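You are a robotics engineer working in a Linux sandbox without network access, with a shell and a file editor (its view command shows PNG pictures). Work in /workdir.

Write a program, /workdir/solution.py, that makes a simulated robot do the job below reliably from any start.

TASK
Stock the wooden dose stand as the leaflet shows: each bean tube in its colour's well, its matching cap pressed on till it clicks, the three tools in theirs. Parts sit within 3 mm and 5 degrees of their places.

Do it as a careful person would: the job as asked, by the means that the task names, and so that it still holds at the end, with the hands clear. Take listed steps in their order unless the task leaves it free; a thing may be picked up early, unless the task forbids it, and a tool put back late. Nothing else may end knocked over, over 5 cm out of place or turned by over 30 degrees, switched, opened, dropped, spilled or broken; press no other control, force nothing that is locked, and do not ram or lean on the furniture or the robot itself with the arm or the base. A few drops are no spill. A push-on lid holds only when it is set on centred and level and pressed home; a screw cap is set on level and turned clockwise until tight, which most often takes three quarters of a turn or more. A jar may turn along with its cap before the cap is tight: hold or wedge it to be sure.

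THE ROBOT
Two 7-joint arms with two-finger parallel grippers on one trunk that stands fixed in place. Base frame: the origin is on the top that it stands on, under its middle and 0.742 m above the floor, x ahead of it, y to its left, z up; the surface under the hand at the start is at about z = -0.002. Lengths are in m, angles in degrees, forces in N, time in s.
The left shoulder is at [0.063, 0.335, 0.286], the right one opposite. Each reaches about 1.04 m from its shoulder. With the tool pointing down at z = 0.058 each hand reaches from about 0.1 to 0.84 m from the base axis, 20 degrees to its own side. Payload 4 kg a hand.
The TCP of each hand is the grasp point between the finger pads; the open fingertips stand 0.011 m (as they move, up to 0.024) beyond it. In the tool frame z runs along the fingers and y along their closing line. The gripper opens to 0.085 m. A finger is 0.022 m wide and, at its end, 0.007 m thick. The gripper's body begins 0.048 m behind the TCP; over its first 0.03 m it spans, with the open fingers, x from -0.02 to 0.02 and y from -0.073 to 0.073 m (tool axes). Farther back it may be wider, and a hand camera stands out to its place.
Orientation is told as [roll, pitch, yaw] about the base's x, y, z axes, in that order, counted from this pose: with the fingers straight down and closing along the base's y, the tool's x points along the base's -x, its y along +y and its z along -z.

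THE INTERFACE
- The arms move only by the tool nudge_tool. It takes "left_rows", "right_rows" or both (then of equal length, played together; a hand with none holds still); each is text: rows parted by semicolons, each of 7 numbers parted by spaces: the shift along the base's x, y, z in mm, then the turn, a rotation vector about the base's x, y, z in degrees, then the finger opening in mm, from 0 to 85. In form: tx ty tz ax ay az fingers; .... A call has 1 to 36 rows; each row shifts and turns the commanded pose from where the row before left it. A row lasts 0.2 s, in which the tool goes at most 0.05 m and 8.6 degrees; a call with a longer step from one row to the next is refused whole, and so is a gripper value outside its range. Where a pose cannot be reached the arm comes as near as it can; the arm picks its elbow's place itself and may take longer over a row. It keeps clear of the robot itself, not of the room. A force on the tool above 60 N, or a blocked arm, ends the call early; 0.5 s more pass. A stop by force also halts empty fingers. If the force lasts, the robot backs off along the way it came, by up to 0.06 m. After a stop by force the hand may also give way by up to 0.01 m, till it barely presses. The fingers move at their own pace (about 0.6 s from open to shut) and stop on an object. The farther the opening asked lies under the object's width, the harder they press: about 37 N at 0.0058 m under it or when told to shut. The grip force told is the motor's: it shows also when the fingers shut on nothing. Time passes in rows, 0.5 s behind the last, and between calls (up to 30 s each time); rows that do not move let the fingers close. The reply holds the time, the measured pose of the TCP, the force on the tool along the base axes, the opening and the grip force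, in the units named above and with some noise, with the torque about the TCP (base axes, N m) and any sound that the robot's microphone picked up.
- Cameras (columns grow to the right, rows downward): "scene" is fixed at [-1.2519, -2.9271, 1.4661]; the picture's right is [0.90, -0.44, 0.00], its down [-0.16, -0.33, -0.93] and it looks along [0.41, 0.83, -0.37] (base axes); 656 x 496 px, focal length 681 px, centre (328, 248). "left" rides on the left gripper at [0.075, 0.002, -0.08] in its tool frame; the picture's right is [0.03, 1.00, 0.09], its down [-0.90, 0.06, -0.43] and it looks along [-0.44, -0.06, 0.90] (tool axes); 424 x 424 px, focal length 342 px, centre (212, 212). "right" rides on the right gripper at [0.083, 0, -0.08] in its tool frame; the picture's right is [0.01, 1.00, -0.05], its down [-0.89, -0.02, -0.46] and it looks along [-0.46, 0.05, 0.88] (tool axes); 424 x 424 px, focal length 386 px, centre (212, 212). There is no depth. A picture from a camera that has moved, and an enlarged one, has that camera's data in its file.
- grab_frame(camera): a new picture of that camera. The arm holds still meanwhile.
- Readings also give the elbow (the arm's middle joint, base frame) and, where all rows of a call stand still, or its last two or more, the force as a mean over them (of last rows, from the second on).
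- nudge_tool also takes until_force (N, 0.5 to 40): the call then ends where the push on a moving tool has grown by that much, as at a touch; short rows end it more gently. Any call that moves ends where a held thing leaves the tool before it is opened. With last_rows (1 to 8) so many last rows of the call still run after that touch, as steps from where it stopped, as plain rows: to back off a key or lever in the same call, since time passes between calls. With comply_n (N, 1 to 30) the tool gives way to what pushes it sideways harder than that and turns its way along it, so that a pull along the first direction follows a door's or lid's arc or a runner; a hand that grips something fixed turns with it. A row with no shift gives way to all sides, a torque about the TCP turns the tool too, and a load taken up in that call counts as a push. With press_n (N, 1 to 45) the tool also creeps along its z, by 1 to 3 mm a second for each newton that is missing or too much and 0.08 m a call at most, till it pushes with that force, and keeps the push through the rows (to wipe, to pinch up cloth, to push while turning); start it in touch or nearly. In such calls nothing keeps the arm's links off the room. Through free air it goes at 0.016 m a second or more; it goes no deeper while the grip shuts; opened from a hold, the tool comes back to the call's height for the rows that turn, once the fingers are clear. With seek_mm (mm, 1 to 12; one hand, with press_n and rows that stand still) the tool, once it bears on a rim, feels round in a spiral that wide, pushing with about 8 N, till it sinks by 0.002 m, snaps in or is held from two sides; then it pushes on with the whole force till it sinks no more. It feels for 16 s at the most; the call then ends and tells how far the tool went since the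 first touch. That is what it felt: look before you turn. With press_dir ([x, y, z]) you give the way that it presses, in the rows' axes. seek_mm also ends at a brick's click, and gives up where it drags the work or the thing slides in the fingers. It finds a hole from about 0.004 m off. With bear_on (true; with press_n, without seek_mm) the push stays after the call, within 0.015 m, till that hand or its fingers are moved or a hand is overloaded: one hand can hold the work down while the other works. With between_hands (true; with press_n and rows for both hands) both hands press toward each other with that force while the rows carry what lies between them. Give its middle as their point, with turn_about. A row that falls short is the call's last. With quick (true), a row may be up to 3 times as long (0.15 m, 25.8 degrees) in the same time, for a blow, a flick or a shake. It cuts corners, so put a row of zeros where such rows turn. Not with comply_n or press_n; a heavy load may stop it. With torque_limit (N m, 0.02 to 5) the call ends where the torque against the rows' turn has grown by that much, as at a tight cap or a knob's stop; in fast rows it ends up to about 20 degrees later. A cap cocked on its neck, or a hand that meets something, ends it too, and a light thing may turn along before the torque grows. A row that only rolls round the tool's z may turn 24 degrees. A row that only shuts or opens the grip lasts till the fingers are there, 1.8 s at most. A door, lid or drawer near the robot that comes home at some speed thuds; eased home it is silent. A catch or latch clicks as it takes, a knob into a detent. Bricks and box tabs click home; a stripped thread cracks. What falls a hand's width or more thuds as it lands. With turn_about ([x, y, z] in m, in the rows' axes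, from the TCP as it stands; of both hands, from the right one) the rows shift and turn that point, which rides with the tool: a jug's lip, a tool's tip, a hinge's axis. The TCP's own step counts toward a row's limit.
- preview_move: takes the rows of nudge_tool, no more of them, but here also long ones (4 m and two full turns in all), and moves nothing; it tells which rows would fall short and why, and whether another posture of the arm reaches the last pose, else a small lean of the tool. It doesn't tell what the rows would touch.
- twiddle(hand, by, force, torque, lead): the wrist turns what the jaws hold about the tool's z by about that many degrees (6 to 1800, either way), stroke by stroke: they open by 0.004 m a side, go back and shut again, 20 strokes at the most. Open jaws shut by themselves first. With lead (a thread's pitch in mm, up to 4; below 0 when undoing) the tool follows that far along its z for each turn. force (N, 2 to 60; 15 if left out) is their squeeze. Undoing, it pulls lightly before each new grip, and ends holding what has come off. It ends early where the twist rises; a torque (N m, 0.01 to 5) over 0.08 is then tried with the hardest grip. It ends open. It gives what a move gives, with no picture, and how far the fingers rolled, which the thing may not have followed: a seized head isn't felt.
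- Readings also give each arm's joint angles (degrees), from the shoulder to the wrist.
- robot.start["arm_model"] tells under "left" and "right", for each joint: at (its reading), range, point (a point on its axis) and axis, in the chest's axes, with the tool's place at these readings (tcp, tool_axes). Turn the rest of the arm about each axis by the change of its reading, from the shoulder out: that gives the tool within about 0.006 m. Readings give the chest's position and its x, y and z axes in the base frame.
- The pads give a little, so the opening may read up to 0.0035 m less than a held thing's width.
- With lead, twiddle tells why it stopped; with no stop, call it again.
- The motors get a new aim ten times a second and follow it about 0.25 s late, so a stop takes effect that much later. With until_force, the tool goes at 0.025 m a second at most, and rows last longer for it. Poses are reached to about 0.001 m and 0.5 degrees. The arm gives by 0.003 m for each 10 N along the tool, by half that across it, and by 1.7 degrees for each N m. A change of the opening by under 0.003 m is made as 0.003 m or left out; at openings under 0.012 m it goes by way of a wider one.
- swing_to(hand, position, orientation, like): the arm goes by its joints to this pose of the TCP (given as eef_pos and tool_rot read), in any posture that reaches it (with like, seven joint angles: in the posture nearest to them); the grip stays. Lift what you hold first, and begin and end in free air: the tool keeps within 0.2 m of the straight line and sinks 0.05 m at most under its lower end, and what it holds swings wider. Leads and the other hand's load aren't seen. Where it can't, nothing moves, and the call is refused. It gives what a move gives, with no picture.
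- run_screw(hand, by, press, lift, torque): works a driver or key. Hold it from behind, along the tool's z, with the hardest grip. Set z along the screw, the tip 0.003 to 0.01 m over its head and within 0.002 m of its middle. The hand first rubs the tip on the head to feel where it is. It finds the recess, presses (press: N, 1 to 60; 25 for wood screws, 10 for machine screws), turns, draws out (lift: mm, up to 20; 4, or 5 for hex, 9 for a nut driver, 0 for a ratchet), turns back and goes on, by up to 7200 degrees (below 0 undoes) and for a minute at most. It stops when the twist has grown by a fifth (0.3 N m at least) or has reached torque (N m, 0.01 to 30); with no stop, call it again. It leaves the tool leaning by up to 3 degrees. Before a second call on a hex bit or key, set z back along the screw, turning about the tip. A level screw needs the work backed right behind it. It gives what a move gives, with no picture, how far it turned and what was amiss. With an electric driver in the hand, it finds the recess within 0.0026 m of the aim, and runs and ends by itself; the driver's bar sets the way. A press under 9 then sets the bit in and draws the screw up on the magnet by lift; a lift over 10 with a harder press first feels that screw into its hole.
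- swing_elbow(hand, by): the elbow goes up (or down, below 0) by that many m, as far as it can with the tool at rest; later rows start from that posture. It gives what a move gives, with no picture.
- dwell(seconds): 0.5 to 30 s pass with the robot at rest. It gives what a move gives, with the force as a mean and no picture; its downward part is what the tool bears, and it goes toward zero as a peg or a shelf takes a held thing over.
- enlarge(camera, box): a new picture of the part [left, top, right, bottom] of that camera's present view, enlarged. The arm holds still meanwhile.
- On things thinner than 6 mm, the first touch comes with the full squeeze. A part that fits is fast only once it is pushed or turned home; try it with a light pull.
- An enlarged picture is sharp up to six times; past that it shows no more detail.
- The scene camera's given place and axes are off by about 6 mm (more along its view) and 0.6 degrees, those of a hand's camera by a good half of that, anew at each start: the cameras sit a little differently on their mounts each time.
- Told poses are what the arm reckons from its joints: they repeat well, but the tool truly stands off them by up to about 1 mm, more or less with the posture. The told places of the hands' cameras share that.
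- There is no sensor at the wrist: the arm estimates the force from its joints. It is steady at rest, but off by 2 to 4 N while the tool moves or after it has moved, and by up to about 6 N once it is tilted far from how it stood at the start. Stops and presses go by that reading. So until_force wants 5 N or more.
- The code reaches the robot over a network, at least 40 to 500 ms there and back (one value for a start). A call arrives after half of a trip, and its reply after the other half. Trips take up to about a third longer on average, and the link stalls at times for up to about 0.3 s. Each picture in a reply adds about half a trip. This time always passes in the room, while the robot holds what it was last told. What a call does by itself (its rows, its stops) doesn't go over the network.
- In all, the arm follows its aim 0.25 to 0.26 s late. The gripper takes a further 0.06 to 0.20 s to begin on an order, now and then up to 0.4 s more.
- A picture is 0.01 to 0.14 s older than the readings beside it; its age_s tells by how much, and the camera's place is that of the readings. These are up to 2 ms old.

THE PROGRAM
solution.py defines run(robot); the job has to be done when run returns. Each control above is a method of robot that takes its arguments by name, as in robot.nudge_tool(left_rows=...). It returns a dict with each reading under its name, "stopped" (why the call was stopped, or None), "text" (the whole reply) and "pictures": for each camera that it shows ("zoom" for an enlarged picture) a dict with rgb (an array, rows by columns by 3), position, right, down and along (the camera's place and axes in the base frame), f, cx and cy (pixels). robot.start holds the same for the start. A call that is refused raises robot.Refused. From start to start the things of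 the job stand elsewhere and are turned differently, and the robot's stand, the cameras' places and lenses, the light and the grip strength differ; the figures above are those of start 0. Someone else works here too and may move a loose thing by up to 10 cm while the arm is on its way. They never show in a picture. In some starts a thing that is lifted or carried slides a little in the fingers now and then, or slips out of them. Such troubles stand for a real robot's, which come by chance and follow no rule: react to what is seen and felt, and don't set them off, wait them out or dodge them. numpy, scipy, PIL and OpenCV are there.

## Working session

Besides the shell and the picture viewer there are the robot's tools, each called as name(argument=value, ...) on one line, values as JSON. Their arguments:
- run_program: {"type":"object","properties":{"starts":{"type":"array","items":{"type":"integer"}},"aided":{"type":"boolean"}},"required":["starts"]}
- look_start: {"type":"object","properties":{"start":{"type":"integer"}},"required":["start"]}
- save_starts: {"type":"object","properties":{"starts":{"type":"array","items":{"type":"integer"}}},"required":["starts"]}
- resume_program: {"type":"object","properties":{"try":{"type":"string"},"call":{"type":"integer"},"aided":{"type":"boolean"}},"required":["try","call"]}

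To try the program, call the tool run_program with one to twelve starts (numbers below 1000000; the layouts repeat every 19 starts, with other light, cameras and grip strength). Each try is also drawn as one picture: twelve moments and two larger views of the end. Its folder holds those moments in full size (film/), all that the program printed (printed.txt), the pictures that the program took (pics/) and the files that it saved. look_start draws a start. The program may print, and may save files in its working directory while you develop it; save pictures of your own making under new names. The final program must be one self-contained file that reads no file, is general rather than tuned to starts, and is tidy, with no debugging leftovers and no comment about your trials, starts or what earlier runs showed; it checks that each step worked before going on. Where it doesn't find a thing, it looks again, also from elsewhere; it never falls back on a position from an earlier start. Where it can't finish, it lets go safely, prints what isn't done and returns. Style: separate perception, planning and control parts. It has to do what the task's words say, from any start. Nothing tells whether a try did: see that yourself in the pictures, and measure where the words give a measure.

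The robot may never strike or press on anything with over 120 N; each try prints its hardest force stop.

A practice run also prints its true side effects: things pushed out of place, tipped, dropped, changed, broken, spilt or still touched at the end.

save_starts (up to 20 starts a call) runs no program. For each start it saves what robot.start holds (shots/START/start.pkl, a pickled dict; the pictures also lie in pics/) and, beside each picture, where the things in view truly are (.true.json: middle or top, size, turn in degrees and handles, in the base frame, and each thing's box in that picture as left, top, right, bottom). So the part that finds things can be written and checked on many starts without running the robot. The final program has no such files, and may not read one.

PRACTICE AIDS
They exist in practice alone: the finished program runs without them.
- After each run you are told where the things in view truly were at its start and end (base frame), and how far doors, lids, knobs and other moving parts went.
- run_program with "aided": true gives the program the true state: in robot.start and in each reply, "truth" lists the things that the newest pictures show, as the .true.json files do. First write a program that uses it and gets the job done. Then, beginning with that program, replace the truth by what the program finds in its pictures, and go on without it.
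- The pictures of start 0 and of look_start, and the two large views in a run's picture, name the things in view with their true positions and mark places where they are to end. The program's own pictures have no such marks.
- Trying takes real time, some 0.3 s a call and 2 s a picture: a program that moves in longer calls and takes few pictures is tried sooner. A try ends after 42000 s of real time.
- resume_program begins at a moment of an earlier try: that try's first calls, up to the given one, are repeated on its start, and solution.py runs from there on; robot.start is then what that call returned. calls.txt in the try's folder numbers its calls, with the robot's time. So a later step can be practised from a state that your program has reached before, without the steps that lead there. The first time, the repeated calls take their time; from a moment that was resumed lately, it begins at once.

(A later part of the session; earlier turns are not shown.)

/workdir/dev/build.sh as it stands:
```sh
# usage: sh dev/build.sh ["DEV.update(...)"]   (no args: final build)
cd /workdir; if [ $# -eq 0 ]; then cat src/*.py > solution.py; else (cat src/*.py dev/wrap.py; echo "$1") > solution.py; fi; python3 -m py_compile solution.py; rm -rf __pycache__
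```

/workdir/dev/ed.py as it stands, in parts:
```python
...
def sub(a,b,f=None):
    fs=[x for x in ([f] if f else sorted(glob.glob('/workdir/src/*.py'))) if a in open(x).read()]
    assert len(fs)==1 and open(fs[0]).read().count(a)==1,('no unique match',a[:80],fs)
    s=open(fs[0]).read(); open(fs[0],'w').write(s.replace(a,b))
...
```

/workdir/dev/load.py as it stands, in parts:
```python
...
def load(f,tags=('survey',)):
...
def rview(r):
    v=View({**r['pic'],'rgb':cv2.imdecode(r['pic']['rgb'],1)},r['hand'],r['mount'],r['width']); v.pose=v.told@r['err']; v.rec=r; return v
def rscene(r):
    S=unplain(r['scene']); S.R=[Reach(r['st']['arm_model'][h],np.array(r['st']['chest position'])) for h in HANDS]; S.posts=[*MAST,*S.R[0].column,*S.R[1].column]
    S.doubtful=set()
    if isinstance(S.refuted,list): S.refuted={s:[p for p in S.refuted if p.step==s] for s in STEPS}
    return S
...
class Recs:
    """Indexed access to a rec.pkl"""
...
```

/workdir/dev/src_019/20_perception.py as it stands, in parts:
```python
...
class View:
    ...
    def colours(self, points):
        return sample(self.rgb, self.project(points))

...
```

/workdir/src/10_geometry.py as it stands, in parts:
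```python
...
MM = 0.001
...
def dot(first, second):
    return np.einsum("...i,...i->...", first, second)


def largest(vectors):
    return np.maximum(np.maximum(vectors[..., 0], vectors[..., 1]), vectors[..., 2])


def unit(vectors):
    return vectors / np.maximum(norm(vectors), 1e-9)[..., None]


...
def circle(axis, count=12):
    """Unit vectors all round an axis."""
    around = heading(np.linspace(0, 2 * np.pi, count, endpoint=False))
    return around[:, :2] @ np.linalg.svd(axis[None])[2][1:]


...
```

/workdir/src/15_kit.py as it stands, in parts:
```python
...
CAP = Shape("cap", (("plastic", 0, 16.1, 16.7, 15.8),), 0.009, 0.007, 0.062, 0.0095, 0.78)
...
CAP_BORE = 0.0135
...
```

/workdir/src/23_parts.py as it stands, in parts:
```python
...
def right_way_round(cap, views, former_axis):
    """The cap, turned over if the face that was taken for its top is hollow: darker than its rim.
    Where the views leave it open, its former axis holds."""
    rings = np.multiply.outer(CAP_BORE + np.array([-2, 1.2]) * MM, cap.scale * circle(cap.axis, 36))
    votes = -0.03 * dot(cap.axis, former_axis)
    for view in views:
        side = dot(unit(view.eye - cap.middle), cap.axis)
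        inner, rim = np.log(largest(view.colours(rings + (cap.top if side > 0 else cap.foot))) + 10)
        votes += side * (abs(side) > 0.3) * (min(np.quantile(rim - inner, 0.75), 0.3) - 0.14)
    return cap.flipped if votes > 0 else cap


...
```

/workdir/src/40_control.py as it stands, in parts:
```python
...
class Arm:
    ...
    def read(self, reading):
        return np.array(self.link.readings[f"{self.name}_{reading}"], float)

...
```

```bash
cd /workdir && cat src/40_control.py src/31_transfer.py
```

```text
# ==================================================================================================
# Control
# ==================================================================================================

MAX_ROWS = 36
TOUCH_FORCE = 7
CLICK_FORCE = 50


class Setback(Exception):
    """An action did not work out; the job looks again and tries anew."""


class Link:
    """The robot with its latest readings."""

    def __init__(self, robot):
        self.robot = robot
        self.readings = robot.start
        self.heard_click = False

    def call(self, control, **arguments):
        try:
            reply = getattr(self.robot, control)(**arguments)
        except self.robot.Refused as refusal:
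            raise Setback(f"{control} was refused: {refusal}") from refusal
        if "time_s" in reply:
            self.readings = reply
        self.heard_click |= bool(re.search(r"heard:.*(snap|click)", reply["text"]))
        return reply


class Arm:
    """Moves one arm and its fingers, and takes pictures with its camera."""

    def __init__(self, link, name):
        self.link = link
        self.name = name
        start = link.robot.start
        self.reach = Reach(start["arm_model"][name], np.array(start["chest position"]))
        self.mount = np.linalg.inv(self.pose) @ camera_pose(start["pictures"][name])
        self.camera_error = frame()
        self.aim = self.pose
        self.opening = FULL_OPENING
        self.load = None

    def read(self, reading):
        return np.array(self.link.readings[f"{self.name}_{reading}"], float)

    @property
    def pose(self):
        rotation = Rotation.from_euler("xyz", self.read("tool_rot"), degrees=True).as_matrix()
        return frame(rotation @ FINGERS_DOWN, self.read("eef_pos"))

    @property
    def width(self):
        return float(np.clip(self.read("width"), 0, FULL_OPENING))

    @property
    def coordinates(self):
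        roll = np.pi - self.reach.senses[6] * self.read("joint angles")[6] * DEG
        return self.reach.coordinates(self.aim, roll)

    def look(self):
        self.rest()
        height, width = self.link.robot.start["pictures"][self.name]["rgb"].shape[:2]
        reply = self.link.call("enlarge", camera=self.name, box=[0, 0, width, height])
        view = View(reply["pictures"]["zoom"], self.name, self.mount, self.width)
        view.pose = view.told @ self.camera_error
        return view

    def rows(self, poses):
        steps = [[*(end[:3, 3] - start[:3, 3]) / MM, *rotation_between(start, end) / DEG,
                  self.opening / MM] for start, end in zip([self.aim, *poses], poses)]
        return ";".join(" ".join(f"{value:.4f}" for value in step) for step in steps)

    def follow(self, poses, **options):
        """Goes through poses a row apart; True if a touch that was asked for ends it early."""
        for first in range(0, len(poses), MAX_ROWS):
            batch = poses[first:first + MAX_ROWS]
            rows = {f"{self.name}_rows": self.rows(batch)}
            reply = self.link.call("nudge_tool", **rows, **options)
            stop = reply["stopped"] or ("out of reach" if "out of reach" in reply["text"] else "")
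            self.aim = self.pose if stop else batch[-1]
            if "left the tool" in stop:
                self.link.call("dwell", seconds=1)
            if self.load and self.width < 5 * MM:
                self.load = None
                raise Setback("it slipped out of the fingers")
            if stop and ("as was asked" in stop or "seek_mm" in options):
                return True
            if stop:
                raise Setback(stop)
        return False

    def rest(self, rows=1):
        """Lets the arm settle; later moves count from where it then truly is."""
        self.follow([self.aim] * rows)
        self.aim = self.pose

    def set_fingers(self, opening):
        self.opening = opening
        self.rest(2)

    def slide(self, goal, step=0.02, **options):
        """Goes straight to a pose nearby."""
        shift, turn = goal[:3, 3] - self.aim[:3, 3], rotation_between(self.aim, goal)
        rows = max(int(np.ceil(max(norm(shift) / step, norm(turn) / ROW_TURN))), 1)
        shares = np.linspace(0, 1, rows + 1)[1:, None]
        rotations = Rotation.from_rotvec(shares * turn).as_matrix() @ self.aim[:3, :3]
        return self.follow(frame(rotations, self.aim[:3, 3] + shares * shift), **options)

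    def rise(self, height):
        self.slide(shifted(self.aim, height * UP))

    def feel(self, goal, step=2 * MM):
        """Goes slowly toward a pose; True if it touches something on the way."""
        return self.slide(goal, step, until_force=TOUCH_FORCE)

    def land(self, gate, depth):
        """Comes down through a pose as exactly as the arm can, and on by this depth; True as soon as
        it touches something."""
        if self.feel(gate, 5 * MM):
            return True
        for _ in range(4):
            self.rest()
            if norm(self.pose[:2, 3] - gate[:2, 3]) < 0.2 * MM:
                break
            self.slide(gate)
        return self.feel(shifted(gate, -depth * UP))

    def seek(self):
        """Lets the load, which bears on a rim, feel round for the hole."""
        self.follow([self.aim] * 2, press_n=TOUCH_FORCE + 1, seek_mm=3, press_dir=[0, 0, -1])
        self.aim = self.pose

    def press_till_click(self):
        for _ in range(16):
            if self.link.heard_click or self.read("contact_force")[2] > CLICK_FORCE:
                break
            self.rise(-2 * MM)

    def travel(self, corners):
        """Goes along a polygon in the arm's coordinates with the elbow up, more gently with a load."""
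        poses, least = self.reach.sweep(corners, 0.6 if self.load else 1.0), 0
        while True:
            count = max(self.reach.steady_count(self.read("joint angles") * DEG, poses), least)
            self.follow(poses[:count])
            poses, least = poses[count:], 1
            if not len(poses):
                break
            self.raise_elbow()

    def raise_elbow(self):
        joints = self.reach.joint_angles(self.aim) / DEG
        angles = Rotation.from_matrix(self.aim[:3, :3] @ FINGERS_DOWN).as_euler("xyz", degrees=True)
        self.link.call("swing_to", hand=self.name, position=self.aim[:3, 3].tolist(),
                       orientation=angles.tolist(), like=joints.tolist())
        self.aim = self.pose


YAWS = np.arange(0, 360, 6) * DEG
TILTS = np.array([0, -12, 12, -24, 24, -36, 36, -45, 45, -55, 55]) * DEG
STEEPEST_TILT = 56 * DEG
MARGINS = (9 * MM, 4 * MM)
RELEASE_MARGIN = 4 * MM
AMPLE_GAP = 10 * MM
ROLL_STROKE = 18 * MM
SPINE = np.array([0.5, 0.12, 0.88])


@dataclass
class Contact:
    """A pose of the tool at a part, reached and left straight from above."""
    pose: np.ndarray
    opening: float
    rise: float
    merit: float
    stroke: np.ndarray = None

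    @property
    def above(self):
        return shifted(self.pose, self.rise * UP)


def best_first(contacts):
    return sorted(contacts, key=lambda contact: -contact.merit)


def heights(hull, poses=np.eye(4)):
    return transform(poses, hull.centres)[..., 2]


def pinch_poses(part, height, yaws, tilt):
    """Tool poses that pinch a part at this height, with the fingertips off what it rests on."""
    rotations = tool_pose(part.foot, yaws, tilt)[..., :3, :3]
    tips = part.at(height) + part.shape.grip_depth * rotations[..., 2]
    ground = heights(part_hull(part)).min()
    tips[..., 2] = np.maximum(tips[..., 2], ground + 2 * MM + 0.011 * abs(np.sin(tilt)))
    return frame(rotations, tips - finger_reach(2 * part.radius) * rotations[..., 2])


def clearing_rise(part, pose):
    """How far the hand rises from this pose to be well clear of the part."""
    return heights(part_hull(part)).max() - heights(hand_hull(0.0), pose).min() + 0.025


def carried_along(pose, before, after):
    """A pose at a part, after the part has shifted and turned on the table."""
    turn = turned(0.0 if before.on_end else bearing(after.axis) - bearing(before.axis))
    return pivoted(turn, before.grip, after.grip - before.grip) @ pose


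def pinched(part, tool):
    """The part in the tool frame, once the pads have centred and squared it."""
    load = part.moved(np.linalg.inv(tool))
    return replace(load, foot=load.foot * (1, 0, 1), axis=unit(load.axis * (1, 0, 1)))


def righting(load):
    """The tool's tilt that rights a load as far as it can, and the quarter turns that are left."""
    tilt = np.arctan2(load.axis[0], -load.axis[2])
    turns = np.ceil(max(abs(tilt) - STEEPEST_TILT, 0) / (np.pi / 2))
    return tilt - np.sign(tilt) * turns * np.pi / 2, turns


def setting_poses(load, foot, yaws):
    """The tool poses that right a load and bring its foot to this point."""
    rotations = tool_pose(foot, yaws, righting(load)[0])[..., :3, :3]
    return frame(rotations, foot - rotations @ load.foot)


class Planner:
    """Plans the moves of one arm among the obstacles."""

    def __init__(self, reach, obstacles, floor):
        self.reach = reach
        self.obstacles = obstacles
        self.floor = floor

    def route(self, start, goal, hulls):
        """The corners of a clear way between two sets of arm coordinates, or None."""
        reach = self.reach
        obstacles = [*self.obstacles, Block(frame(), (-2, -2, -1), (2, 2, self.floor))]
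        ends = reach.pose(np.array([start, goal]))
        end_gaps = [reach.clearance(ends, hull, obstacles) for hull in hulls]
        least_slack = min(0.0, reach.slack(ends).min() - 2 * DEG)

        def are_free(poses):
            away = norm(poses[:, None, :2, 3] - ends[:, :2, 3])
            wanted = (np.minimum((gaps - MM + 0.12 * away).min(axis=1), 12 * MM) for gaps in end_gaps)
            return all(np.all(reach.clearance(poses, hull, obstacles) >= least)
                       for hull, least in zip(hulls, wanted))

        def is_free(*corners):
            poses = reach.sweep(corners, 0.5)
            return reach.slack(poses).min() >= least_slack and are_free(poses[::5]) and are_free(poses)

        for height in min(max(start[2], goal[2]), 0.22) + np.arange(0, 0.16, 0.025):
            raised = [np.r_[end[:2], max(end[2], height), end[3:]] for end in (start, goal)]
            if is_free(start, *raised, goal):
                return [start, *raised, goal]
        return detour(start, goal, is_free)

    def rate(self, poses, opening, rise):
        """Those of the poses that the arm can come down to, the roomiest first."""
        ways = shifted(poses[:, None], np.linspace(0, rise, 4)[:, None] * UP)
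        slack = self.reach.slack(ways).min(axis=1)
        hull = hand_hull(round(opening, 3))
        usable = (slack > 0) & (heights(hull, poses).min(axis=1) > self.floor + MM)
        if not usable.any():
            return []
        gaps = self.reach.clearance(ways[usable], hull, self.obstacles).min(axis=1)
        roll = self.reach.coordinates(poses[usable])[:, 3]
        merits = (np.minimum(gaps / AMPLE_GAP, 1) + 0.1 * np.minimum(gaps / 0.03, 1)
                  + 0.2 * np.minimum(slack[usable] / (8 * DEG), 1) - 0.02 * np.abs(roll - np.pi))
        return best_first(Contact(pose, opening, rise, merit)
                          for pose, merit, gap in zip(poses[usable], merits, gaps) if gap > 0)

    def picks(self, part, seat, choice=0.1):
        """Ways to take a part: first those that are roomy and lead to its seat most directly,
        then some that are worse by up to the choice."""
        shape = part.shape
        sides = [YAWS] if part.on_end else bearing(part.axis) + np.array([[0.0], [np.pi]])
        places = [(shape.grip_height, 0.0)]
        if not part.on_end and shape.is_slender:
            places += zip(shape.height * SPINE, (0.5, 1.5, 1.5))
        picks = []
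        for (height, cost), tilt, yaws, margin in itertools.product(places, TILTS, sides, MARGINS):
            poses = pinch_poses(part, height, yaws, tilt)
            load = pinched(part, poses[0])
            next_tilt, turns = righting(load)
            cost += 0.6 * max(abs(tilt), abs(next_tilt)) + 0.4 * (margin < MARGINS[0]) + 1.6 * turns
            if picks and picks[0].merit > 1.1 + choice - cost:
                continue
            rated = self.rate(poses, 2 * (part.radius + margin), clearing_rise(part, poses[0]))
            if rated and not turns and not self.settings(load, seat):
                cost += 0.5
            picks = best_first([*picks, *(replace(pick, merit=pick.merit - cost)
                                          for pick in rated[::3])])
        return picks

    def settings(self, load, seat):
        """Ways to put a load into its seat, the best first."""
        if righting(load)[1]:
            return []
        return self.rate(setting_poses(load, seat.foot, YAWS), 2 * (load.radius + RELEASE_MARGIN),
                         load.shape.seat_depth + load.shape.slip_room + 0.008)

    def layovers(self, load, seat, planners, random):
        """Ways to put a load down on a free spot, where one of the planners can take it anew."""
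        spots = random.uniform((0.12, -0.42, self.floor), (0.6, 0.42, self.floor), (1500, 3))
        trial = setting_poses(load, np.zeros(3), 0.0)
        sink = min(heights(part_hull(load), trial).min(), heights(hand_hull(0.0), trial).min() - 2 * MM)
        poses = setting_poses(load, spots - sink * UP, random.choice(YAWS, len(spots)))
        room = clearance(transform(poses, part_hull(load).centres[::5]), 0, self.obstacles)
        ways = self.rate(poses[room > 0.025], 2 * (load.radius + RELEASE_MARGIN), 0.05)
        layovers = []
        for way in sorted(ways, key=lambda way: -random.normal(way.merit, 0.15)):
            onward = [pick.merit for planner in planners
                      for pick in planner.picks(load.moved(way.pose), seat)]
            layovers = best_first([*layovers, replace(way, merit=way.merit + max(onward, default=-4))])
            if layovers[0].merit > 2.4 - 0.02 * len(layovers):
                break
        return layovers

    def drags(self, part, seat):
        """Ways to press on a wedged part and draw it toward where it can be taken."""
        hull = part_hull(part)
        gap = min(clearance(hull.centres, 0, self.obstacles), MM)
        ways = heading(bearing(part.axis) + np.array([90, 270, 0, 180, 45, 135, 225, 315]) * DEG)
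        ways = ways if part.on_end else ways[:4]
        for length in np.arange(0.015, 0.2, 0.015):
            ways = [way for way in ways
                    if clearance(hull.centres + length * way, 0, self.obstacles) > gap - 2 * MM]
            for way in ways:
                if self.picks(replace(part, foot=part.foot + length * way), seat):
                    rolls = not part.on_end and abs(dot(way, part.axis)) < 0.5
                    stroke = way * (ROLL_STROKE if rolls else min(length, 0.04))
                    drags = [replace(press, stroke=stroke) for press in self.presses(part, way)
                             if self.rate(shifted(press.pose[None], stroke), 0.0, 0.05)]
                    if drags:
                        return drags
        return []

    def presses(self, part, way):
        """Ways to set the shut fingertips on top of a part, the best first."""
        shape, presses = part.shape, []
        shares = SPINE if shape.is_slender and not part.on_end else SPINE[:1]
        for share, tilt in itertools.product(shares, TILTS[:9]):
            section = part.scale * shape.radius_at(share * shape.height)
            point = part.at(share * shape.height) + UP * (
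                norm(part.top - part.middle) if part.on_end else section / norm(part.axis[:2]))
            poses = tool_pose(point - 0.3 * section * way * bool(tilt), bearing(way) + YAWS[::5], tilt)
            poses = poses @ frame(position=(0.011 * np.sign(tilt), 0, -finger_reach(0)))
            cost = 2 * abs(tilt) + 2 * abs(share - 0.5)
            presses += [replace(press, merit=press.merit - cost + abs(dot(press.pose[:3, 0], way)))
                        for press in self.rate(poses, 0.0, 0.02)]
        return best_first(presses)

    def lookouts(self, point, mount, distance):
        """Poses from which the camera sees a point from different sides, in the order of their roll."""
        yaws, tilts = lattice(YAWS[::3], TILTS[:5]).T
        poses = tool_pose(point, yaws, tilts) @ frame(position=-mount[:3, 3] - distance * mount[:3, 2])
        gaps = self.reach.clearance(poses, hand_hull(FULL_OPENING), self.obstacles)
        sights = (poses @ mount)[:, :3, 2]
        usable = (gaps > 0.015) & (self.reach.slack(poses) > 3 * DEG) & (sights[:, 2] < -0.75)
        poses, sights = poses[usable], sights[usable]
        chosen, apart = [], 1 - sights[:, 2]
        while len(chosen) < 4 and apart.max(initial=0) > 10 * DEG:
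            chosen.append(poses[apart.argmax()])
            apart = np.minimum(apart, angle_between(sights, sights[apart.argmax()]))
        return sorted(chosen, key=lambda pose: self.reach.coordinates(pose)[3])


def detour(start, goal, is_free):
    """Grows random ways from both ends till two of them meet; the corners that are needed."""
    random = np.random.default_rng(0)
    outward, inward = [[start]], [[goal]]
    for attempt in range(600):
        ways, others = (outward, inward) if attempt % 2 else (inward, outward)
        way = ways[random.integers(len(ways))]
        step = random.normal((0, 0, 0.05, 0, 0), (20 * DEG, 0.08, 0.05, 30 * DEG, 10 * DEG))
        step = (step + 0.3 * (others[0][0] - way[-1])) * (random.random(5) < 0.6)
        corner = way[-1] + random.uniform(0.2, 1) * step
        if not is_free(way[-1], corner):
            continue
        ways.append([*way, corner])
        for other in others[:1] + others[1:][-3:]:
            if is_free(corner, other[-1]):
                corners = ways[-1] + other[::-1] if ways is outward else other + ways[-1][::-1]
                for index in range(len(corners) - 2, 0, -1):
                    if is_free(corners[index - 1], corners[index + 1]):
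                        del corners[index]
                return corners
    return None
```

```bash
cd /workdir && cat dev/load.py dev/capdata.py dev/ed.py dev/sm.py | head -150
```

```text
import glob,pickle,sys,time,os,warnings
from scipy.optimize import linear_sum_assignment
for _f in sorted(glob.glob('/workdir/src/*.py')): exec(compile(open(_f).read(),_f,'exec'))
np.set_printoptions(suppress=True,linewidth=200)
NAMES={TUBE:'bean tube',CAP:'tube cap',MISTER:'bean mister',BRUSH:'grinder brush',FUNNEL:'dosing funnel'}
SETS=sorted(glob.glob('/workdir/runs/009_*/survey.pkl')+glob.glob('/workdir/runs/01[34]_*/survey.pkl'))
def load(f,tags=('survey',)):
    d=pickle.load(open(f,'rb')); st=d['start']
    d['mounts']={h:np.linalg.inv(frame(Rotation.from_euler('xyz',st[h+'_tool_rot'],degrees=True).as_matrix()@FINGERS_DOWN,st[h+'_eef_pos']))@camera_pose(st['pictures'][h]) for h in HANDS}
    d['err']={h:frame() for h in HANDS}
    g=lambda n:min([t for t in d['truth'] if t['name']==n],key=lambda t:t['centre'][2]); tt=[g(n) for n in NAMES.values()]
    c=f[:-4]+'.cal'
    if not os.path.exists(c):
        views=[view_of(d,v) for v in d['views'] if v.get('tag','survey')=='survey']
        floor=np.mean([[t['foot_top_z'][0],t['centre'][2]-t['size'][2]/2,t['foot_top_z'][1]-t['size'][2]] for t in (tt[0],tt[1],tt[4])])
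        s=find_stand(views); s.pose[2,3]=d['stand'][0][2,3] if 'stand' in d else floor+0.0412*tt[0]['size'][2]/0.1005
        s,err=calibrate(views,s); pickle.dump((s.pose,s.scale,err),open(c,'wb'))
    p,sc,d['err']=pickle.load(open(c,'rb')); d['stand']=Stand(p,sc)
    return d,[view_of(d,v) for v in d['views'] if v.get('tag','survey') in tags]
def view_of(d,v,fine=False):
    w=View(join_quarters(v['pics'][0],v['pics'][1:]) if fine else v['pics'][0],v['hand'],d['mounts'][v['hand']],min(v.get('width',0.085),0.085)); w.pose=w.told@d['err'][v['hand']]; w.rec=v
    return w
def mosaic(views,z,step=0.002):
    xs=np.arange(0.9,-0.1,-step); ys=np.arange(0.7,-0.65,-step)
    return np.nan_to_num(overlay(views,lattice(xs,ys,[z]).reshape(len(xs),len(ys),3)))
def mpx(p,step=0.002): return np.stack([(0.7-p[...,1])/step,(0.9-p[...,0])/step],-1)
def dots(im,uv,col=(0,255,0),r=0):
    for u,v in np.round(uv).reshape(-1,2).astype(int): cv2.circle(im,(int(u),int(v)),r,col,-1)
    return im
def save(ims,cols,f='/workdir/dev/s.png',gain=1.4):
    ims=[np.clip(i*float(gain),0,255).astype(np.uint8) for i in ims]
    ims=[np.dstack([i]*3) if i.ndim==2 else i for i in ims]
    H=max(i.shape[0] for i in ims); W=max(i.shape[1] for i in ims)
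    ims=[np.pad(i,((0,H-i.shape[0]),(0,W-i.shape[1]),(0,0))) for i in ims]
    while len(ims)%cols: ims.append(ims[0]*0)
    if os.path.exists(f): os.remove(f)
    cv2.imwrite(f,np.vstack([np.hstack(ims[i:i+cols]) for i in range(0,len(ims),cols)])[...,::-1])
LITE=sorted(glob.glob('/workdir/dev/data/*.pkl'))
def lite(f,tags=('survey','park')):
    d=pickle.load(open(f if '/' in f else f'/workdir/dev/data/{f}.pkl','rb')); d['stand']=Stand(*d['stand'])
    return d,[view_of(d,v) for v in d['views'] if v.get('tag','survey') in tags]
SH={s.name:s for s in NAMES}
def tpart(d,t):
    sh=[s for s in NAMES if NAMES[s]==t['name']][0]
    return Part(sh,d['stand'].scale,np.r_[t['centre'][:2],(t['foot_top_z'][0]+t['centre'][2]-t['size'][2]/2+t['foot_top_z'][1]-t['size'][2])/3],UP)
def target(d,v):
    sh=SH[v.rec['tag'].split()[0][:-1]]; c=[t for t in v.rec['truth'] if t['name']==NAMES[sh]]
    if not c: return None,None
    t=min(c,key=lambda t:norm(np.array(t['centre'][:2])-v.rec['pose'][:2,3])); return tpart(d,t),t
def crop(v,p,size=500,half=None,draw=True,others=()):
    c=v.project(p.middle); h=half or 0.6*np.ptp(v.project(part_hull(p).centres),axis=0).max(); k=size/2/h
    M=np.array([[k,0,size/2-k*c[0]],[0,k,size/2-k*c[1]]]); im=cv2.warpAffine(v.rgb,M,(size,size),flags=cv2.INTER_CUBIC)
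    im*=150/np.percentile(im,90)
    for q,col in zip(([p] if draw else [])+list(others),((0,255,0),(255,0,0),(0,0,255))):
        P=facing(q,v.eye); pts,_=outline(q.shape,(v.eye-q.foot)@P[:3,:3]/q.scale,160); dots(im,v.project(transform(P,pts*q.scale))*k+M[:,2],col,1 if size>300 else 0)
    return im
def true_parts(d,V,pal,T=None):
    parts={}
    for sh in NAMES:
        P=[tpart(d,t) for t in (T or d['truth']) if t['name']==NAMES[sh]]
        P=[p for i,p in enumerate(P) if all(norm(p.foot-q.foot)>0.005 for q in P[:i])]
        if sh in (TUBE,CAP):
            G=Part(sh,P[0].scale,np.array([p.foot for p in P]),np.tile(UP,(len(P),1))); C=[]
            for w in range(7):
                s,n=np.sum([evidence(v,G,[pal.likeness(v,m,w) for m in sh.cues],G.foot[:,2]) for v in V],0); C.append(-(s/(n+1e-6))[-1]*(0.3 if w==6 else 1))
            for w,i in zip(*linear_sum_assignment(np.array(C))): P[i].well=w; parts[sh,w]=P[i]
        elif P: w={MISTER:7,BRUSH:8,FUNNEL:9}[sh]; P[0].well=w; parts[sh,w]=P[0]
    return parts
def scene_of(d,V):
    R=[Reach(d['start']['arm_model'][h],np.array(d['start']['chest position'])) for h in HANDS]
    S=Scene([v for v in V if v.eye[2]>0.4],d['stand'],[*MAST,*R[0].column,*R[1].column]); S.holder=find_holder([v for v in V if v.eye[2]>0.4],S.stand); S.R=R
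    return S
TP=pickle.load(open('/workdir/dev/true.pkl','rb'))
def fill(S,f):
    S.parts={(SH[k[0]],k[1]):Part(SH[k[0]],S.stand.scale,p,UP,k[1]) for k,p in TP[f if '/' in f else f'/workdir/dev/data/{f}.pkl'].items()}
import traceback
def _hook(t,e,tb): print(' < '.join(f'{os.path.basename(x.filename)}:{x.lineno}' for x in traceback.extract_tb(tb)[::-1][:6]),repr(e)[:300])
sys.excepthook=_hook
def cached(name):
    S=pickle.load(open(f'/workdir/dev/cache/{name}.pkl','rb'))
    S.parts={(SH[k[0].name],k[1]):replace(p,shape=SH[k[0].name]) for k,p in S.parts.items()}; S.refuted={s:[] for s in STEPS}; S.doubtful=set()
    return S
def planner_of(S,i,*but):
    return Planner(S.R[i],[*S.obstacles(*but),*S.R[1-i].body(S.R[1-i].pose(S.R[1-i].station(-16,.30,.65,180,40)))],S.floor)
def unplain(o):
    if isinstance(o,tuple) and o and isinstance(o[0],str) and o[0][:1]=='@':
        if o[0]=='@shape': return SH[o[1]]
        if o[0]=='@cloud': return Cloud(o[1].astype(float),o[2])
        x=object.__new__(globals()[o[1]]); vars(x).update(unplain(o[2])); return x
    if isinstance(o,dict): return {unplain(k):unplain(v) for k,v in o.items()}
    if isinstance(o,(list,tuple,set)): return type(o)(unplain(v) for v in o)
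    return o
def recs(name):
    f=open(name if '/' in name else glob.glob(f'/workdir/runs/{name}/rec.pkl')[0],'rb'); st=pickle.load(f); R=[]
    while 1:
        try: R.append(pickle.load(f)); R[-1]['st']=st
        except Exception: return R
def rview(r):
    v=View({**r['pic'],'rgb':cv2.imdecode(r['pic']['rgb'],1)},r['hand'],r['mount'],r['width']); v.pose=v.told@r['err']; v.rec=r; return v
def rscene(r):
    S=unplain(r['scene']); S.R=[Reach(r['st']['arm_model'][h],np.array(r['st']['chest position'])) for h in HANDS]; S.posts=[*MAST,*S.R[0].column,*S.R[1].column]
    S.doubtful=set()
    if isinstance(S.refuted,list): S.refuted={s:[p for p in S.refuted if p.step==s] for s in STEPS}
    return S
def rtrue(r,p):
    c=[t for t in r['truth'] if t['name']==NAMES[p.shape]]
    return min(c,key=lambda t:norm(np.array(t['centre'])-p.middle)) if c else None
class Recs:
    """Indexed access to a rec.pkl"""
    def __init__(s,name):
        p=glob.glob(f"/workdir/runs/{name.replace('_','*start')}/rec.pkl")[0]; s.f=open(p,'rb'); s.st=pickle.load(s.f)
        if not os.path.exists(p+'.idx'):
            I=[]
            while 1:
                o=s.f.tell()
                try: r=pickle.load(s.f)
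                except Exception: break
                I.append((o,r['tag'],r['step']))
            pickle.dump(I,open(p+'.idx','wb'))
        s.I=pickle.load(open(p+'.idx','rb'))
    def __len__(s): return len(s.I)
    def __getitem__(s,n):
        if isinstance(n,slice): return [s[i] for i in range(*n.indices(len(s)))]
        s.f.seek(s.I[n][0]); r=pickle.load(s.f); r['st']=s.st; return r
# collects (view, cap) samples with the true way round
exec(open('/workdir/dev/load.py').read())
names=['015_0','016_20','016_21','016_33','018_45','018_46','018_47','018_48'][int(sys.argv[1])::2]
out=[]
for name in names:
    R=Recs(name); cnt={}
    for n in range(18,len(R)):
        st=R.I[n][2]
        if not st or st[0][1]!='cap': continue
        r=R[n]; S=rscene(r); step=unplain(st); p=S.parts.get(step)
        if p is None or r['load']: continue
        t=rtrue(r,p)
        if not t or norm(np.array(t['centre'])-p.middle)>0.004: continue
        v=rview(r)
        if not v.shows(p.middle): continue
        key=(step[1],tuple((np.array(t['centre'])/0.01).round()),t['tilt'],tuple((v.eye/0.02).round())); cnt[key]=cnt.get(key,0)+1
        if cnt[key]>1: continue
        out.append((name,n,t['tilt']))
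pickle.dump(out,open(f'/tmp/cap{sys.argv[1]}.pkl','wb'))
import collections
print(collections.Counter((a,c) for a,b,c in out))
import glob
def sub(a,b,f=None):
    fs=[x for x in ([f] if f else sorted(glob.glob('/workdir/src/*.py'))) if a in open(x).read()]
    assert len(fs)==1 and open(fs[0]).read().count(a)==1,('no unique match',a[:80],fs)
    s=open(fs[0]).read(); open(fs[0],'w').write(s.replace(a,b))
```

```bash
cd /workdir && ls -lt /tmp/*.py /tmp/*.pkl 2>/dev/null | head -12; cat dev/eps_t.py; cat dev/sm.py; grep -n "examine cap" runs/023*/log.txt | cut -c1-190
```

```text
-rw-r--r-- 1 agent agent  1025 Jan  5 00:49 /tmp/x.py
-rw-r--r-- 1 agent agent  1358 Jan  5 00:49 /tmp/e.py
-rw-r--r-- 1 agent agent   412 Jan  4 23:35 /tmp/w.py
-rw-r--r-- 1 agent agent  1087 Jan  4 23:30 /tmp/t.py
-rw-r--r-- 1 agent agent 13943 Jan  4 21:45 /tmp/capf1.pkl
-rw-r--r-- 1 agent agent  7839 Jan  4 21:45 /tmp/capf0.pkl
-rw-r--r-- 1 agent agent  1202 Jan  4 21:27 /tmp/cap1.pkl
-rw-r--r-- 1 agent agent   605 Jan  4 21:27 /tmp/cap0.pkl
-rw-r--r-- 1 agent agent   563 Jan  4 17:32 /tmp/a.py
exec(open('/workdir/dev/load.py').read())
def episode(f):
    d=pickle.load(open(f,'rb')); S=rscene(d['recs'][0]); st=(SH[d['step'][0]],d['step'][1]); S.parts.pop(st,None); S.refuted={s:[] for s in STEPS}; S.doubtful=set()
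    return d,S,st,[rview(r) for r in d['recs']]
def chosen(pat=''):
    seen=set(); out=[]
    for f in sorted(glob.glob(f'/workdir/dev/eps/*{pat}*.pkl')):
        d=pickle.load(open(f,'rb')); r=d['recs'][0]; far=norm(np.array(r['pic']['position'])-d['centre'])>0.3
        k=(f[17:23],d['step'],tuple((d['centre']/0.02).round()),far)
        if k not in seen: seen.add(k); out.append(f)
    return out
if __name__=='__main__':
  for f in chosen(sys.argv[2] if len(sys.argv)>2 else "")[int(sys.argv[1])::2]:
    d,S,st,V=episode(f); t=time.time(); s,p=S.find(st,V,np.inf,[]); t=time.time()-t
    su,w=sum(np.array(evidence(v,p[None],S.palette,S.solids(st))) for v in V if v.shows(p.middle))[:,:,0] if s else np.ones((2,1))
    fs=''
    if os.environ.get('FALSE'):
        ob=S.objections; S.objections=lambda g,r:ob(g,r)+5*(norm(g.middle-d['centre'])<0.04); s2,p2=S.find(st,V,np.inf,[]); fs='F%.2f'%s2
    print(f[19:-4].ljust(18),'%.2f %s e%4.1f %3d/%3d d%.2f %2.0fs'%(s,fs,norm(p.middle-d['centre'])/MM,angle_between(p.axis,UP)/DEG,d['tilt'],norm(V[0].eye-d['centre']),t),(su/(w+1e-6)).round(2),flush=True)
import sys,re,glob
# usage: sm.py run_glob [max lines per step] [step filter]
N=int(sys.argv[2]) if len(sys.argv)>2 else 0
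for f in sorted(glob.glob(f'/workdir/runs/{sys.argv[1]}/log.txt')):
    s=open(f).read(); B=re.split(r'\n(?=complete |finish )',s); print('##',f.split('/')[-2],' | '.join(s.strip().split('\n')[-2:]))
    out=[]
    for b in B:
        name=b.split()[1] if b.startswith('complete') else b.split()[0]
        flags=[f'{k}{b.count(k) if b.count(k)>1 else ""}' for k in ('SLID','SEEK','slipped','DEVDROP','search','make_room','drag ','swing ','lay_over','tour','blocked','Traceback','not click','not seen','not where','met some','not close','no way','stand v','refused','reach','above 60') if k in b and not (k=='tour' and name=='explore' and b.count(k)==1)]
        if flags: out.append(name+':'+','.join(flags))
        if N and (len(sys.argv)>3 and name in sys.argv[3:] or len(sys.argv)<=3 and ('search' in b or 'Traceback' in b)):
            L=[re.sub(r' t=\S+','',re.sub(r'\s+',' ',l)).replace('[ ','[').replace(' ]',']').replace('true-seen','e').strip()[:150] for l in b.split('\n') if not re.search(r'drift|-> *$|insert -> False|went since',l)]
            L=[l for i,l in enumerate(L) if i==0 or l!=L[i-1]]
            print(' / '.join(L[:N]))
    print('  '+'  '.join(out))
runs/023_start55/log.txt:135:    examine cap1 v76-79 True 1.11 cap1@[0.226 0.004 0.006] ax[-0.  0. -1.] 
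runs/023_start55/log.txt:146:  examine cap1 v82-85 True 0.97 cap1@[ 0.456 -0.231  0.016] ax[-0.01  1.    0.  ] true-seen [0.2 0.5 0.3] tilt 94
runs/023_start55/log.txt:191:  examine cap1 v95-98 True 1.19 cap1@[ 0.433 -0.188  0.007] ax[-0. -0. -1.] true-seen [-1.1 -0.7  0.4] tilt 180
runs/023_start55/log.txt:203:  examine cap1 v101-104 True 1.08 cap1@[ 0.189 -0.156  0.015] ax[ 0.32 -0.95 -0.  ] true-seen [0.5 0.1 0.7] tilt 90
runs/023_start55/log.txt:229:    examine cap2 v114-117 True 1.16 cap2@[ 0.44  -0.113  0.006] ax[ 0. -0.  1.] true-seen [-0.1 -0.5  0.8] tilt 0
runs/023_start55/log.txt:310:    examine cap5 v144-147 True 1.20 cap5@[ 0.191 -0.     0.007] ax[ 0.  0. -1.] true-seen [-0.6  0.2 -0.4] tilt 180
runs/023_start55/log.txt:321:  examine cap5 v150-153 True 1.10 cap5@[ 0.376 -0.243  0.015] ax[ 0.92 -0.4   0.  ] true-seen [-0.3  0.1 -0.2] tilt 90
runs/023_start56/log.txt:90:  examine cap1 v53-56 True 1.12 cap1@[ 0.341 -0.198  0.006] ax[-0.  0.  1.] true-seen [0.4 0.7 0.3] tilt 0
runs/023_start56/log.txt:91:  examine cap1 v57-60 True 1.11 cap1@[ 0.341 -0.198  0.006] ax[-0.  0.  1.] true-seen [0.4 0.8 0.1] tilt 0
runs/023_start59/log.txt:125:    examine cap3 v58-61 True 1.14 cap3@[ 0.14  -0.031  0.001] ax[-0.  0.  1.] true-seen [-0.1  0.5  0.5] tilt 0
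runs/023_start69/log.txt:91:  examine cap1 v53-56 True 1.20 cap1@[ 0.217 -0.347 -0.001] ax[-0. -0.  1.] true-seen [-0.  -0.   0.6] tilt 0
runs/023_start69/log.txt:92:  examine cap1 v57-60 True 1.20 cap1@[ 0.217 -0.347 -0.   ] ax[-0.01 -0.    1.  ] true-seen [-0.1 -0.3  0.1] tilt 0
runs/023_start69/log.txt:204:    examine cap6 v96-99 True 0.67 cap6@[ 0.225 -0.015  0.04 ] ax[-0. -0. -1.] true-seen [-0.5 -0.6  0. ] tilt 180
runs/023_start69/log.txt:215:  examine cap6 v102-105 True 0.58 cap6@[ 0.236 -0.284  0.007] ax[ 0.87 -0.49  0.02] true-seen [-0.3 -0.2  1.9] tilt 90
runs/023_start69/log.txt:221:  examine cap6 v107-110 True 0.60 cap6@[ 0.236 -0.284  0.007] ax[ 0.87 -0.49  0.01] true-seen [-0.1 -0.3  1.8] tilt 90
runs/023_start70/log.txt:135:    examine cap4 v61-64 True 1.14 cap4@[ 0.341 -0.18   0.005] ax[-0.  0.  1.] true-seen [-0.6  1.   0.9] tilt 0
runs/023_start70/log.txt:178:  examine cap5 v78-81 True 1.14 cap5@[ 0.365 -0.262  0.005] ax[-0.  0.  1.] true-seen [-0.5  0.5  1.1] tilt 0
runs/023_start70/log.txt:182:  examine cap5 v82-85 True 1.16 cap5@[ 0.365 -0.262  0.005] ax[-0. -0.  1.] true-seen [-0.6  0.4  0.7] tilt 0
runs/023_start73/log.txt:168:    examine cap4 v104-107 True 1.15 cap4@[ 0.377 -0.376  0.004] ax[-0. -0.  1.] true-seen [ 0.1 -0.3 -0. ] tilt 0
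```

```bash
cd /workdir && cat /tmp/e.py; sed -n 128,215p runs/023_start55/log.txt | cut -c1-170; sed -n 210,232p runs/023_start69/log.txt | cut -c1-170
```

```text
exec(open('/workdir/dev/ed.py').read())
sub("FAINT, LIKELY, CLEAR = 0.45, 0.6, 0.72","FAINT, LIKELY, CLEAR = 0.4, 0.51, 0.72")
sub('''        scene = self.scene
        for views in self.crew.scan(''','''        scene = self.scene
        scene.refuted[step].clear()
        for views in self.crew.scan(''')
sub("right_way_round(match, views) if","right_way_round(match, views, part.axis) if")
sub('''def right_way_round(cap, views):
    """The cap, turned over if the face that was taken for its top is hollow: darker than its rim."""''','''def right_way_round(cap, views, former_axis):
    """The cap, turned over if the face that was taken for its top is hollow: darker than its rim.
    Where the views leave it open, its former axis holds."""''')
sub("    votes = 0.0\n","    votes = -0.03 * dot(cap.axis, former_axis)\n")
W='/workdir/dev/wrap.py'
sub("    @patch(Arm,'raise_elbow')","""    LEG=open('legs.pkl','wb')
    @patch(Arm,'follow')
    def _(f,self,poses,**k):
        q=self.read('joint angles'); r=f(self,poses,**k)
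        if len(poses) and norm(self.read('elbow')-self.reach.elbow(self.pose))>0.028: pickle.dump((self.name,q,np.array(poses),self.read('joint angles'),self.read('elbow'),'/'.join(G['tag'])),LEG); LEG.flush()
        return r
    @patch(Arm,'raise_elbow')""",W)
sub("if d>0.03 or e>0.015: say","if d>0.04 or e>0.02: say",W)
    follow cap1 v71-71 True 1.11 moved [-0.   0.1 -0.2] true-seen [-0.8 -0.2  1.1] tilt 0 
  insert t=898/841
      TEXT ['heard: thud'] F [-0.5, 0.1, -1.6]
      DEVDROP cap1@[0.28  0.035 0.167] ax[ 0. -0.  1.]
orange cap: dev drop
  search cap1 t=902/846
    find v72-75 1.05 cap1@[0.227 0.005 0.006] ax[ 0. -0.  1.]  0s
    examine cap1 v76-79 True 1.11 cap1@[0.226 0.004 0.006] ax[-0.  0. -1.] 
  fetch cap1 t=962/894
    approach -> left [-168.   36.] m-1.13 o0.052
    follow cap1 v80-80 True 1.05 moved [ 0.1  1.  -0.2]  [-0.001  0.003 -1.   ]
    follow cap1 v81-81 True 1.06 moved [ 0.1  0.2 -0.1]  [-0.001  0.003 -1.   ]
  insert t=984/911
    approach -> 
  insert -> False
  lay_over t=984/911
    approach -> left [-90. -54.] m1.85 o0.042
    feel True off [ 0.4 -0.2 18.5]
  examine cap1 v82-85 True 0.97 cap1@[ 0.456 -0.231  0.016] ax[-0.01  1.    0.  ] true-seen [0.2 0.5 0.3] tilt 94
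  fetch cap1 t=1063/995
      swing 0.036 0.005 [ 24.  20.   0. 115.  30.  34. 106.]
    approach -> right [-89. -45.] m0.74 o0.052
    follow cap1 v86-86 True 1.11 moved [-0.6  2.4 -0.3] true-seen [ 0.8 -1.9  0.5] tilt 94 [0.012 1.    0.003]
  insert t=1088/1012
    approach -> right [-90.  45.] m1.23 o0.042
    stand v87-87 True moved 1.7
    sight v87 SLID [ 1.5 -0.   3. ] 0.0deg true-seen [ 0.1  1.2 -5.3] tilt 176 foot-seat [ 2.7  1.3 35.1]
    approach -> right [-90.  45.] m1.23 o0.042
    feel True off [0.1 0.8 3.9]
    sight v88 SLID [-5.2  0.  -6.8] 4.5deg true-seen [ 0.3 -3.7  1.3] tilt 177 foot-seat [-5.4  0.4  9.6]
    approach -> right [-90.  40.] m1.24 o0.042
    feel True off [-0.3  0.6 16.3]
    sight v89 SLID [3.5 0.  1. ] 1.5deg true-seen [-0.1  0.3  1.3] tilt 179 foot-seat [ 2.8 -0.3  9.5]
    approach -> right [-90.  39.] m1.25 o0.042
    feel True off [-0.2  0.8 17.5]
    sight v90  true-seen [-0.2 -0.2  1.3] tilt 177 foot-seat [-0.5 -0.1  9.5]
    approach -> right [-90.  39.] m1.25 o0.042
    feel True off [ 0.1  0.5 17.9]
    sight v91 adj [ 0.   0.  -0.3] 0.0deg true-seen [ 0.5 -0.   1.3] tilt 178 foot-seat [-0.3  0.2  9.5]
    approach -> right [-90.  39.] m1.25 o0.042
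    feel True off [-0.3  0.5 17.4]
    TEXT ['the right tool went since the first touch: [0.001, 0.0018, 0.0001]'] F [-0.5, 0.4, 6.0]
    SEEK went [1.7 1.5 1.7]
    sight v92 adj [0.  0.  0.4] 0.0deg true-seen [-0.5  0.1  1.3] tilt 178 foot-seat [-3.6  1.   9.5]
    approach -> right [-90.  39.] m1.25 o0.042
    feel True off [-0.   0.4 17.4]
    TEXT ['the right tool went since the first touch: [0.0015, -0.0011, 0.0]'] F [-1.3, 1.8, 7.0]
    SEEK went [ 0.1  1.6 -0.3]
    sight v93 adj [-0.  -0.  -0.3] 0.0deg true-seen [-0.3  0.1  1.3] tilt 178 foot-seat [-0.5  1.9  9.5]
    approach -> right [-90.  39.] m1.25 o0.042
    feel True off [-0.2  0.4 17.2]
    TEXT ['the right tool went since the first touch: [0.0001, 0.0016, 0.0]'] F [-1.8, -2.3, 8.5]
    SEEK went [2.  0.8 1.7]
    sight v94 adj [0.  0.  0.5] 0.0deg true-seen [0.1 0.5 1.3] tilt 178 foot-seat [-3.1  0.7  9.5]
    approach -> right [-90.  39.] m1.25 o0.042
    feel True off [ 0.1  0.4 17.5]
    TEXT ['the right tool went since the first touch: [-0.0001, -0.0021, 0.0001]'] F [0.0, 0.2, 3.7]
    SEEK went [-1.2 -0.2 -1.2]
  insert -> False
  lay_over t=1263/1245
    approach -> right [-78.  39.] m2.52 o0.042
    feel True off [ 0.3  0.7 32.8]
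  swing 0.034 0.006 [ 19.  21.   0.  93.   7.  35. -13.]
  examine cap1 v95-98 True 1.19 cap1@[ 0.433 -0.188  0.007] ax[-0. -0. -1.] true-seen [-1.1 -0.7  0.4] tilt 180
  fetch cap1 t=1331/1299
    approach -> right [-60.  45.] m-0.91 o0.052
    follow cap1 v99-99 True 1.13 moved [-1.6  0.  -0.1] true-seen [ 0.5 -0.7  0.5] tilt 180 [-0.    -0.002 -1.   ]
    follow cap1 v100-100 True 1.11 moved [ 0.1  0.  -0.1] true-seen [ 0.4 -0.7  0.7] tilt 180 [-0.    -0.002 -1.   ]
  insert t=1350/1311
    approach -> 
  insert -> False
  lay_over t=1350/1311
    approach -> right [-72. -45.] m1.42 o0.042
    feel True off [ 0.6 -0.6 34.9]
  drift 0.086
  examine cap1 v101-104 True 1.08 cap1@[ 0.189 -0.156  0.015] ax[ 0.32 -0.95 -0.  ] true-seen [0.5 0.1 0.7] tilt 90
  fetch cap1 t=1392/1352
      swing 0.086 0.011 [ 25.  19.  -3. 118. -11.  64. 159.]
    approach -> left [-252.  -36.] m0.53 o0.052
    follow cap1 v105-105 True 1.05 moved [ 1.6 -0.3 -0.2] true-seen [-1.1  0.3  0.9] tilt 90 [ 0.343 -0.939 -0.002]
  insert t=1420/1369
    approach -> left [-96.  54.] m0.78 o0.042
    sight v106 adj [-0.7  0.   0. ] 0.0deg true-seen [-0.7 -1.1 -0.6] tilt 2 foot-seat [-0.5 -1.3 31.4]
    approach -> left [-96.  54.] m0.78 o0.042
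    feel True off [ 0.2 -0.4  9.6]
    follow cap1 v107-107 True 0.89 moved [-0.7 -0.1  0.1] true-seen [ 0.8 -1.5  0.7] tilt 0 
  press_home cap1 t=1455/1404
    approach -> left [-78.  -0.] m0.66 o0.000
    approach -> 
  insert -> False
  lay_over t=1336/1226
    approach -> left [-210.   45.] m1.19 o0.041
    feel True off [-0.4 -0.1 35.1]
  examine cap6 v102-105 True 0.58 cap6@[ 0.236 -0.284  0.007] ax[ 0.87 -0.49  0.02] true-seen [-0.3 -0.2  1.9] tilt 90
  fetch cap6 t=1405/1291
    approach -> right [-209.  -36.] m0.52 o0.051
    follow cap6 v106-106 False 0.43 moved [0. 0. 0.] true-seen [-0.3 -0.2  1.9] tilt 90 [ 0.872 -0.489  0.02 ]
white cap: it is not where it was
  drift 0.027
  examine cap6 v107-110 True 0.60 cap6@[ 0.236 -0.284  0.007] ax[ 0.87 -0.49  0.01] true-seen [-0.1 -0.3  1.8] tilt 90
  fetch cap6 t=1450/1321
    approach -> right [-209.  -36.] m0.53 o0.051
    follow cap6 v111-111 True 0.48 moved [-0.2  0.5  0. ] true-seen [ 0.1 -0.8  1.8] tilt 90 [ 0.868 -0.497  0.008]
  insert t=1475/1335
      swing 0.018 0.018 [ 24.  35.  -4.  94. -38.  77. 132.]
      swing 0.017 0.017 [ 25.  36.  -4.  93. -38.  80. 135.]
      swing 0.021 0.019 [ 26.  37.  -4.  93. -38.  82. 137.]
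      swing 0.018 0.018 [ 27.  38.  -4.  93. -37.  85. 140.]
      swing 0.021 0.016 [ 28.  39.  -4.  93. -36.  87. 143.]
    approach -> right [-18.  54.] m0.40 o0.041
    sight v112  true-seen [ 1.1 -0.3 -0. ] tilt 0 foot-seat [ 0.3  0.1 31.5]
```

```bash
cd /workdir && cat > /tmp/y.py <<'E'
exec(open('/workdir/dev/load.py').read())
E=[('023_55',82,1,-1),('023_55',101,1,1),('023_55',150,5,1),('023_69',102,6,1),('023_55',76,1,1),('023_55',95,1,1),('023_55',114,2,1),('023_55',144,5,1),('023_69',96,6,1),('023_59',58,3,1),('023_70',61,4,1),('023_70',78,5,1)]
for name,n,w,s in E:
    R=Recs(name); cap=rscene(R[n+4]).parts[CAP,w]
    if s<0: cap=cap.flipped
    out=[]
    for k in range(n,n+5):
        v=rview(R[k]); c=circle(cap.axis,36); rings=np.multiply.outer(CAP_BORE+np.array([-2,1.2])*MM,cap.scale*c)
        ray=unit(v.eye-cap.middle); side=dot(ray,cap.axis)
        inner,rim=np.log(largest(v.colours(rings+(cap.top if side>0 else cap.foot)))+10); d=rim-inner
        disc=np.multiply.outer(np.array([3,6,9,11])*MM,cap.scale*c); D=np.log(largest(v.colours(disc+(cap.top if side>0 else cap.foot)))+10)
        out.append('%+.2f q%.2f m%.2f s%.2f'%(side,np.quantile(d,.75),d[np.abs(c@ray)<0.55].mean(),np.ptp(np.quantile(D,[.1,.9]))))
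    print(name,n,w,' | '.join(out))
E
python3 /tmp/y.py
```

```text
023_55 82 1 -0.07 q0.16 m0.18 s0.35 | +0.52 q0.15 m0.01 s0.20 | +0.29 q0.08 m0.06 s0.19 | +0.02 q-0.01 m-0.05 s0.15 | -0.88 q0.39 m0.32 s0.51
023_55 101 1 +0.14 q0.10 m0.07 s0.12 | -0.46 q0.31 m0.24 s0.41 | -0.42 q0.22 m0.16 s0.37 | +0.06 q0.06 m0.05 s0.17 | +0.82 q0.15 m0.07 s0.08
023_55 150 5 -0.01 q0.02 m-0.00 s0.08 | +0.09 q0.05 m0.04 s0.13 | +0.54 q0.16 m0.06 s0.15 | -0.48 q0.48 m0.38 s0.50 | +0.81 q0.03 m0.03 s0.13
023_69 102 6 +0.12 q0.18 m0.09 s0.22 | +0.47 q0.07 m0.01 s0.19 | +0.43 q0.06 m0.01 s0.15 | -0.35 q0.18 m0.12 s0.26 | +0.82 q0.03 m-0.01 s0.16
023_55 76 1 -0.83 q0.40 m0.34 s0.30 | -0.83 q0.76 m0.49 s0.67 | -1.00 q0.63 m0.53 s0.40 | -0.83 q0.46 m0.34 s0.71 | -1.00 q0.79 m0.64 s0.61
023_55 95 1 -1.00 q0.58 m0.48 s0.48 | -0.84 q0.42 m0.36 s0.42 | -0.84 q0.63 m0.49 s0.72 | -0.84 q0.39 m0.28 s0.37 | -1.00 q0.68 m0.56 s0.60
023_55 114 2 +0.83 q-0.00 m-0.02 s0.04 | +1.00 q0.01 m-0.02 s0.03 | +0.83 q-0.01 m-0.03 s0.04 | +0.83 q-0.01 m-0.02 s0.04 | +0.87 q0.02 m-0.01 s0.07
023_55 144 5 -0.83 q0.42 m0.35 s0.31 | -0.83 q0.93 m0.58 s0.79 | -1.00 q0.71 m0.61 s0.44 | -0.82 q0.75 m0.50 s0.68 | -0.41 q0.58 m0.43 s0.78
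023_69 96 6 -0.75 q0.51 m0.47 s0.90 | -0.76 q0.45 m0.29 s0.44 | -0.76 q0.36 m0.08 s0.38 | -0.99 q0.51 m0.31 s0.44 | -0.43 q0.67 m0.33 s0.73
023_59 58 3 +0.82 q-0.01 m-0.03 s0.05 | +1.00 q0.00 m-0.06 s0.04 | +0.82 q0.01 m-0.01 s0.05 | +0.82 q0.00 m-0.01 s0.04 | +0.86 q-0.00 m-0.01 s0.03
023_70 61 4 +0.80 q-0.01 m-0.04 s0.17 | +1.00 q-0.01 m-0.03 s0.17 | +0.81 q-0.02 m-0.06 s0.22 | +0.81 q-0.04 m-0.10 s0.18 | +0.98 q-0.01 m-0.05 s0.21
023_70 78 5 +0.90 q-0.00 m-0.04 s0.07 | +0.74 q-0.00 m-0.06 s0.05 | +0.96 q-0.02 m-0.05 s0.04 | +0.68 q-0.03 m-0.12 s0.04 | +1.00 q-0.01 m-0.03 s0.05
```

```bash
cd /workdir && cat > /tmp/e.py <<'E'
exec(open('/workdir/dev/ed.py').read())
sub("(min(np.quantile(rim - inner, 0.75), 0.3) - 0.14)","(min(np.quantile(rim - inner, 0.75), 0.36) - 0.18)")
E
python3 /tmp/e.py && sh dev/build.sh "DEV.update(drop=.1,limit=3300)" && du -sh runs && df -h /workdir | tail -1
```

```text
4.1G	runs
/dev/vda        252G  6.3G   75G   8% /
```

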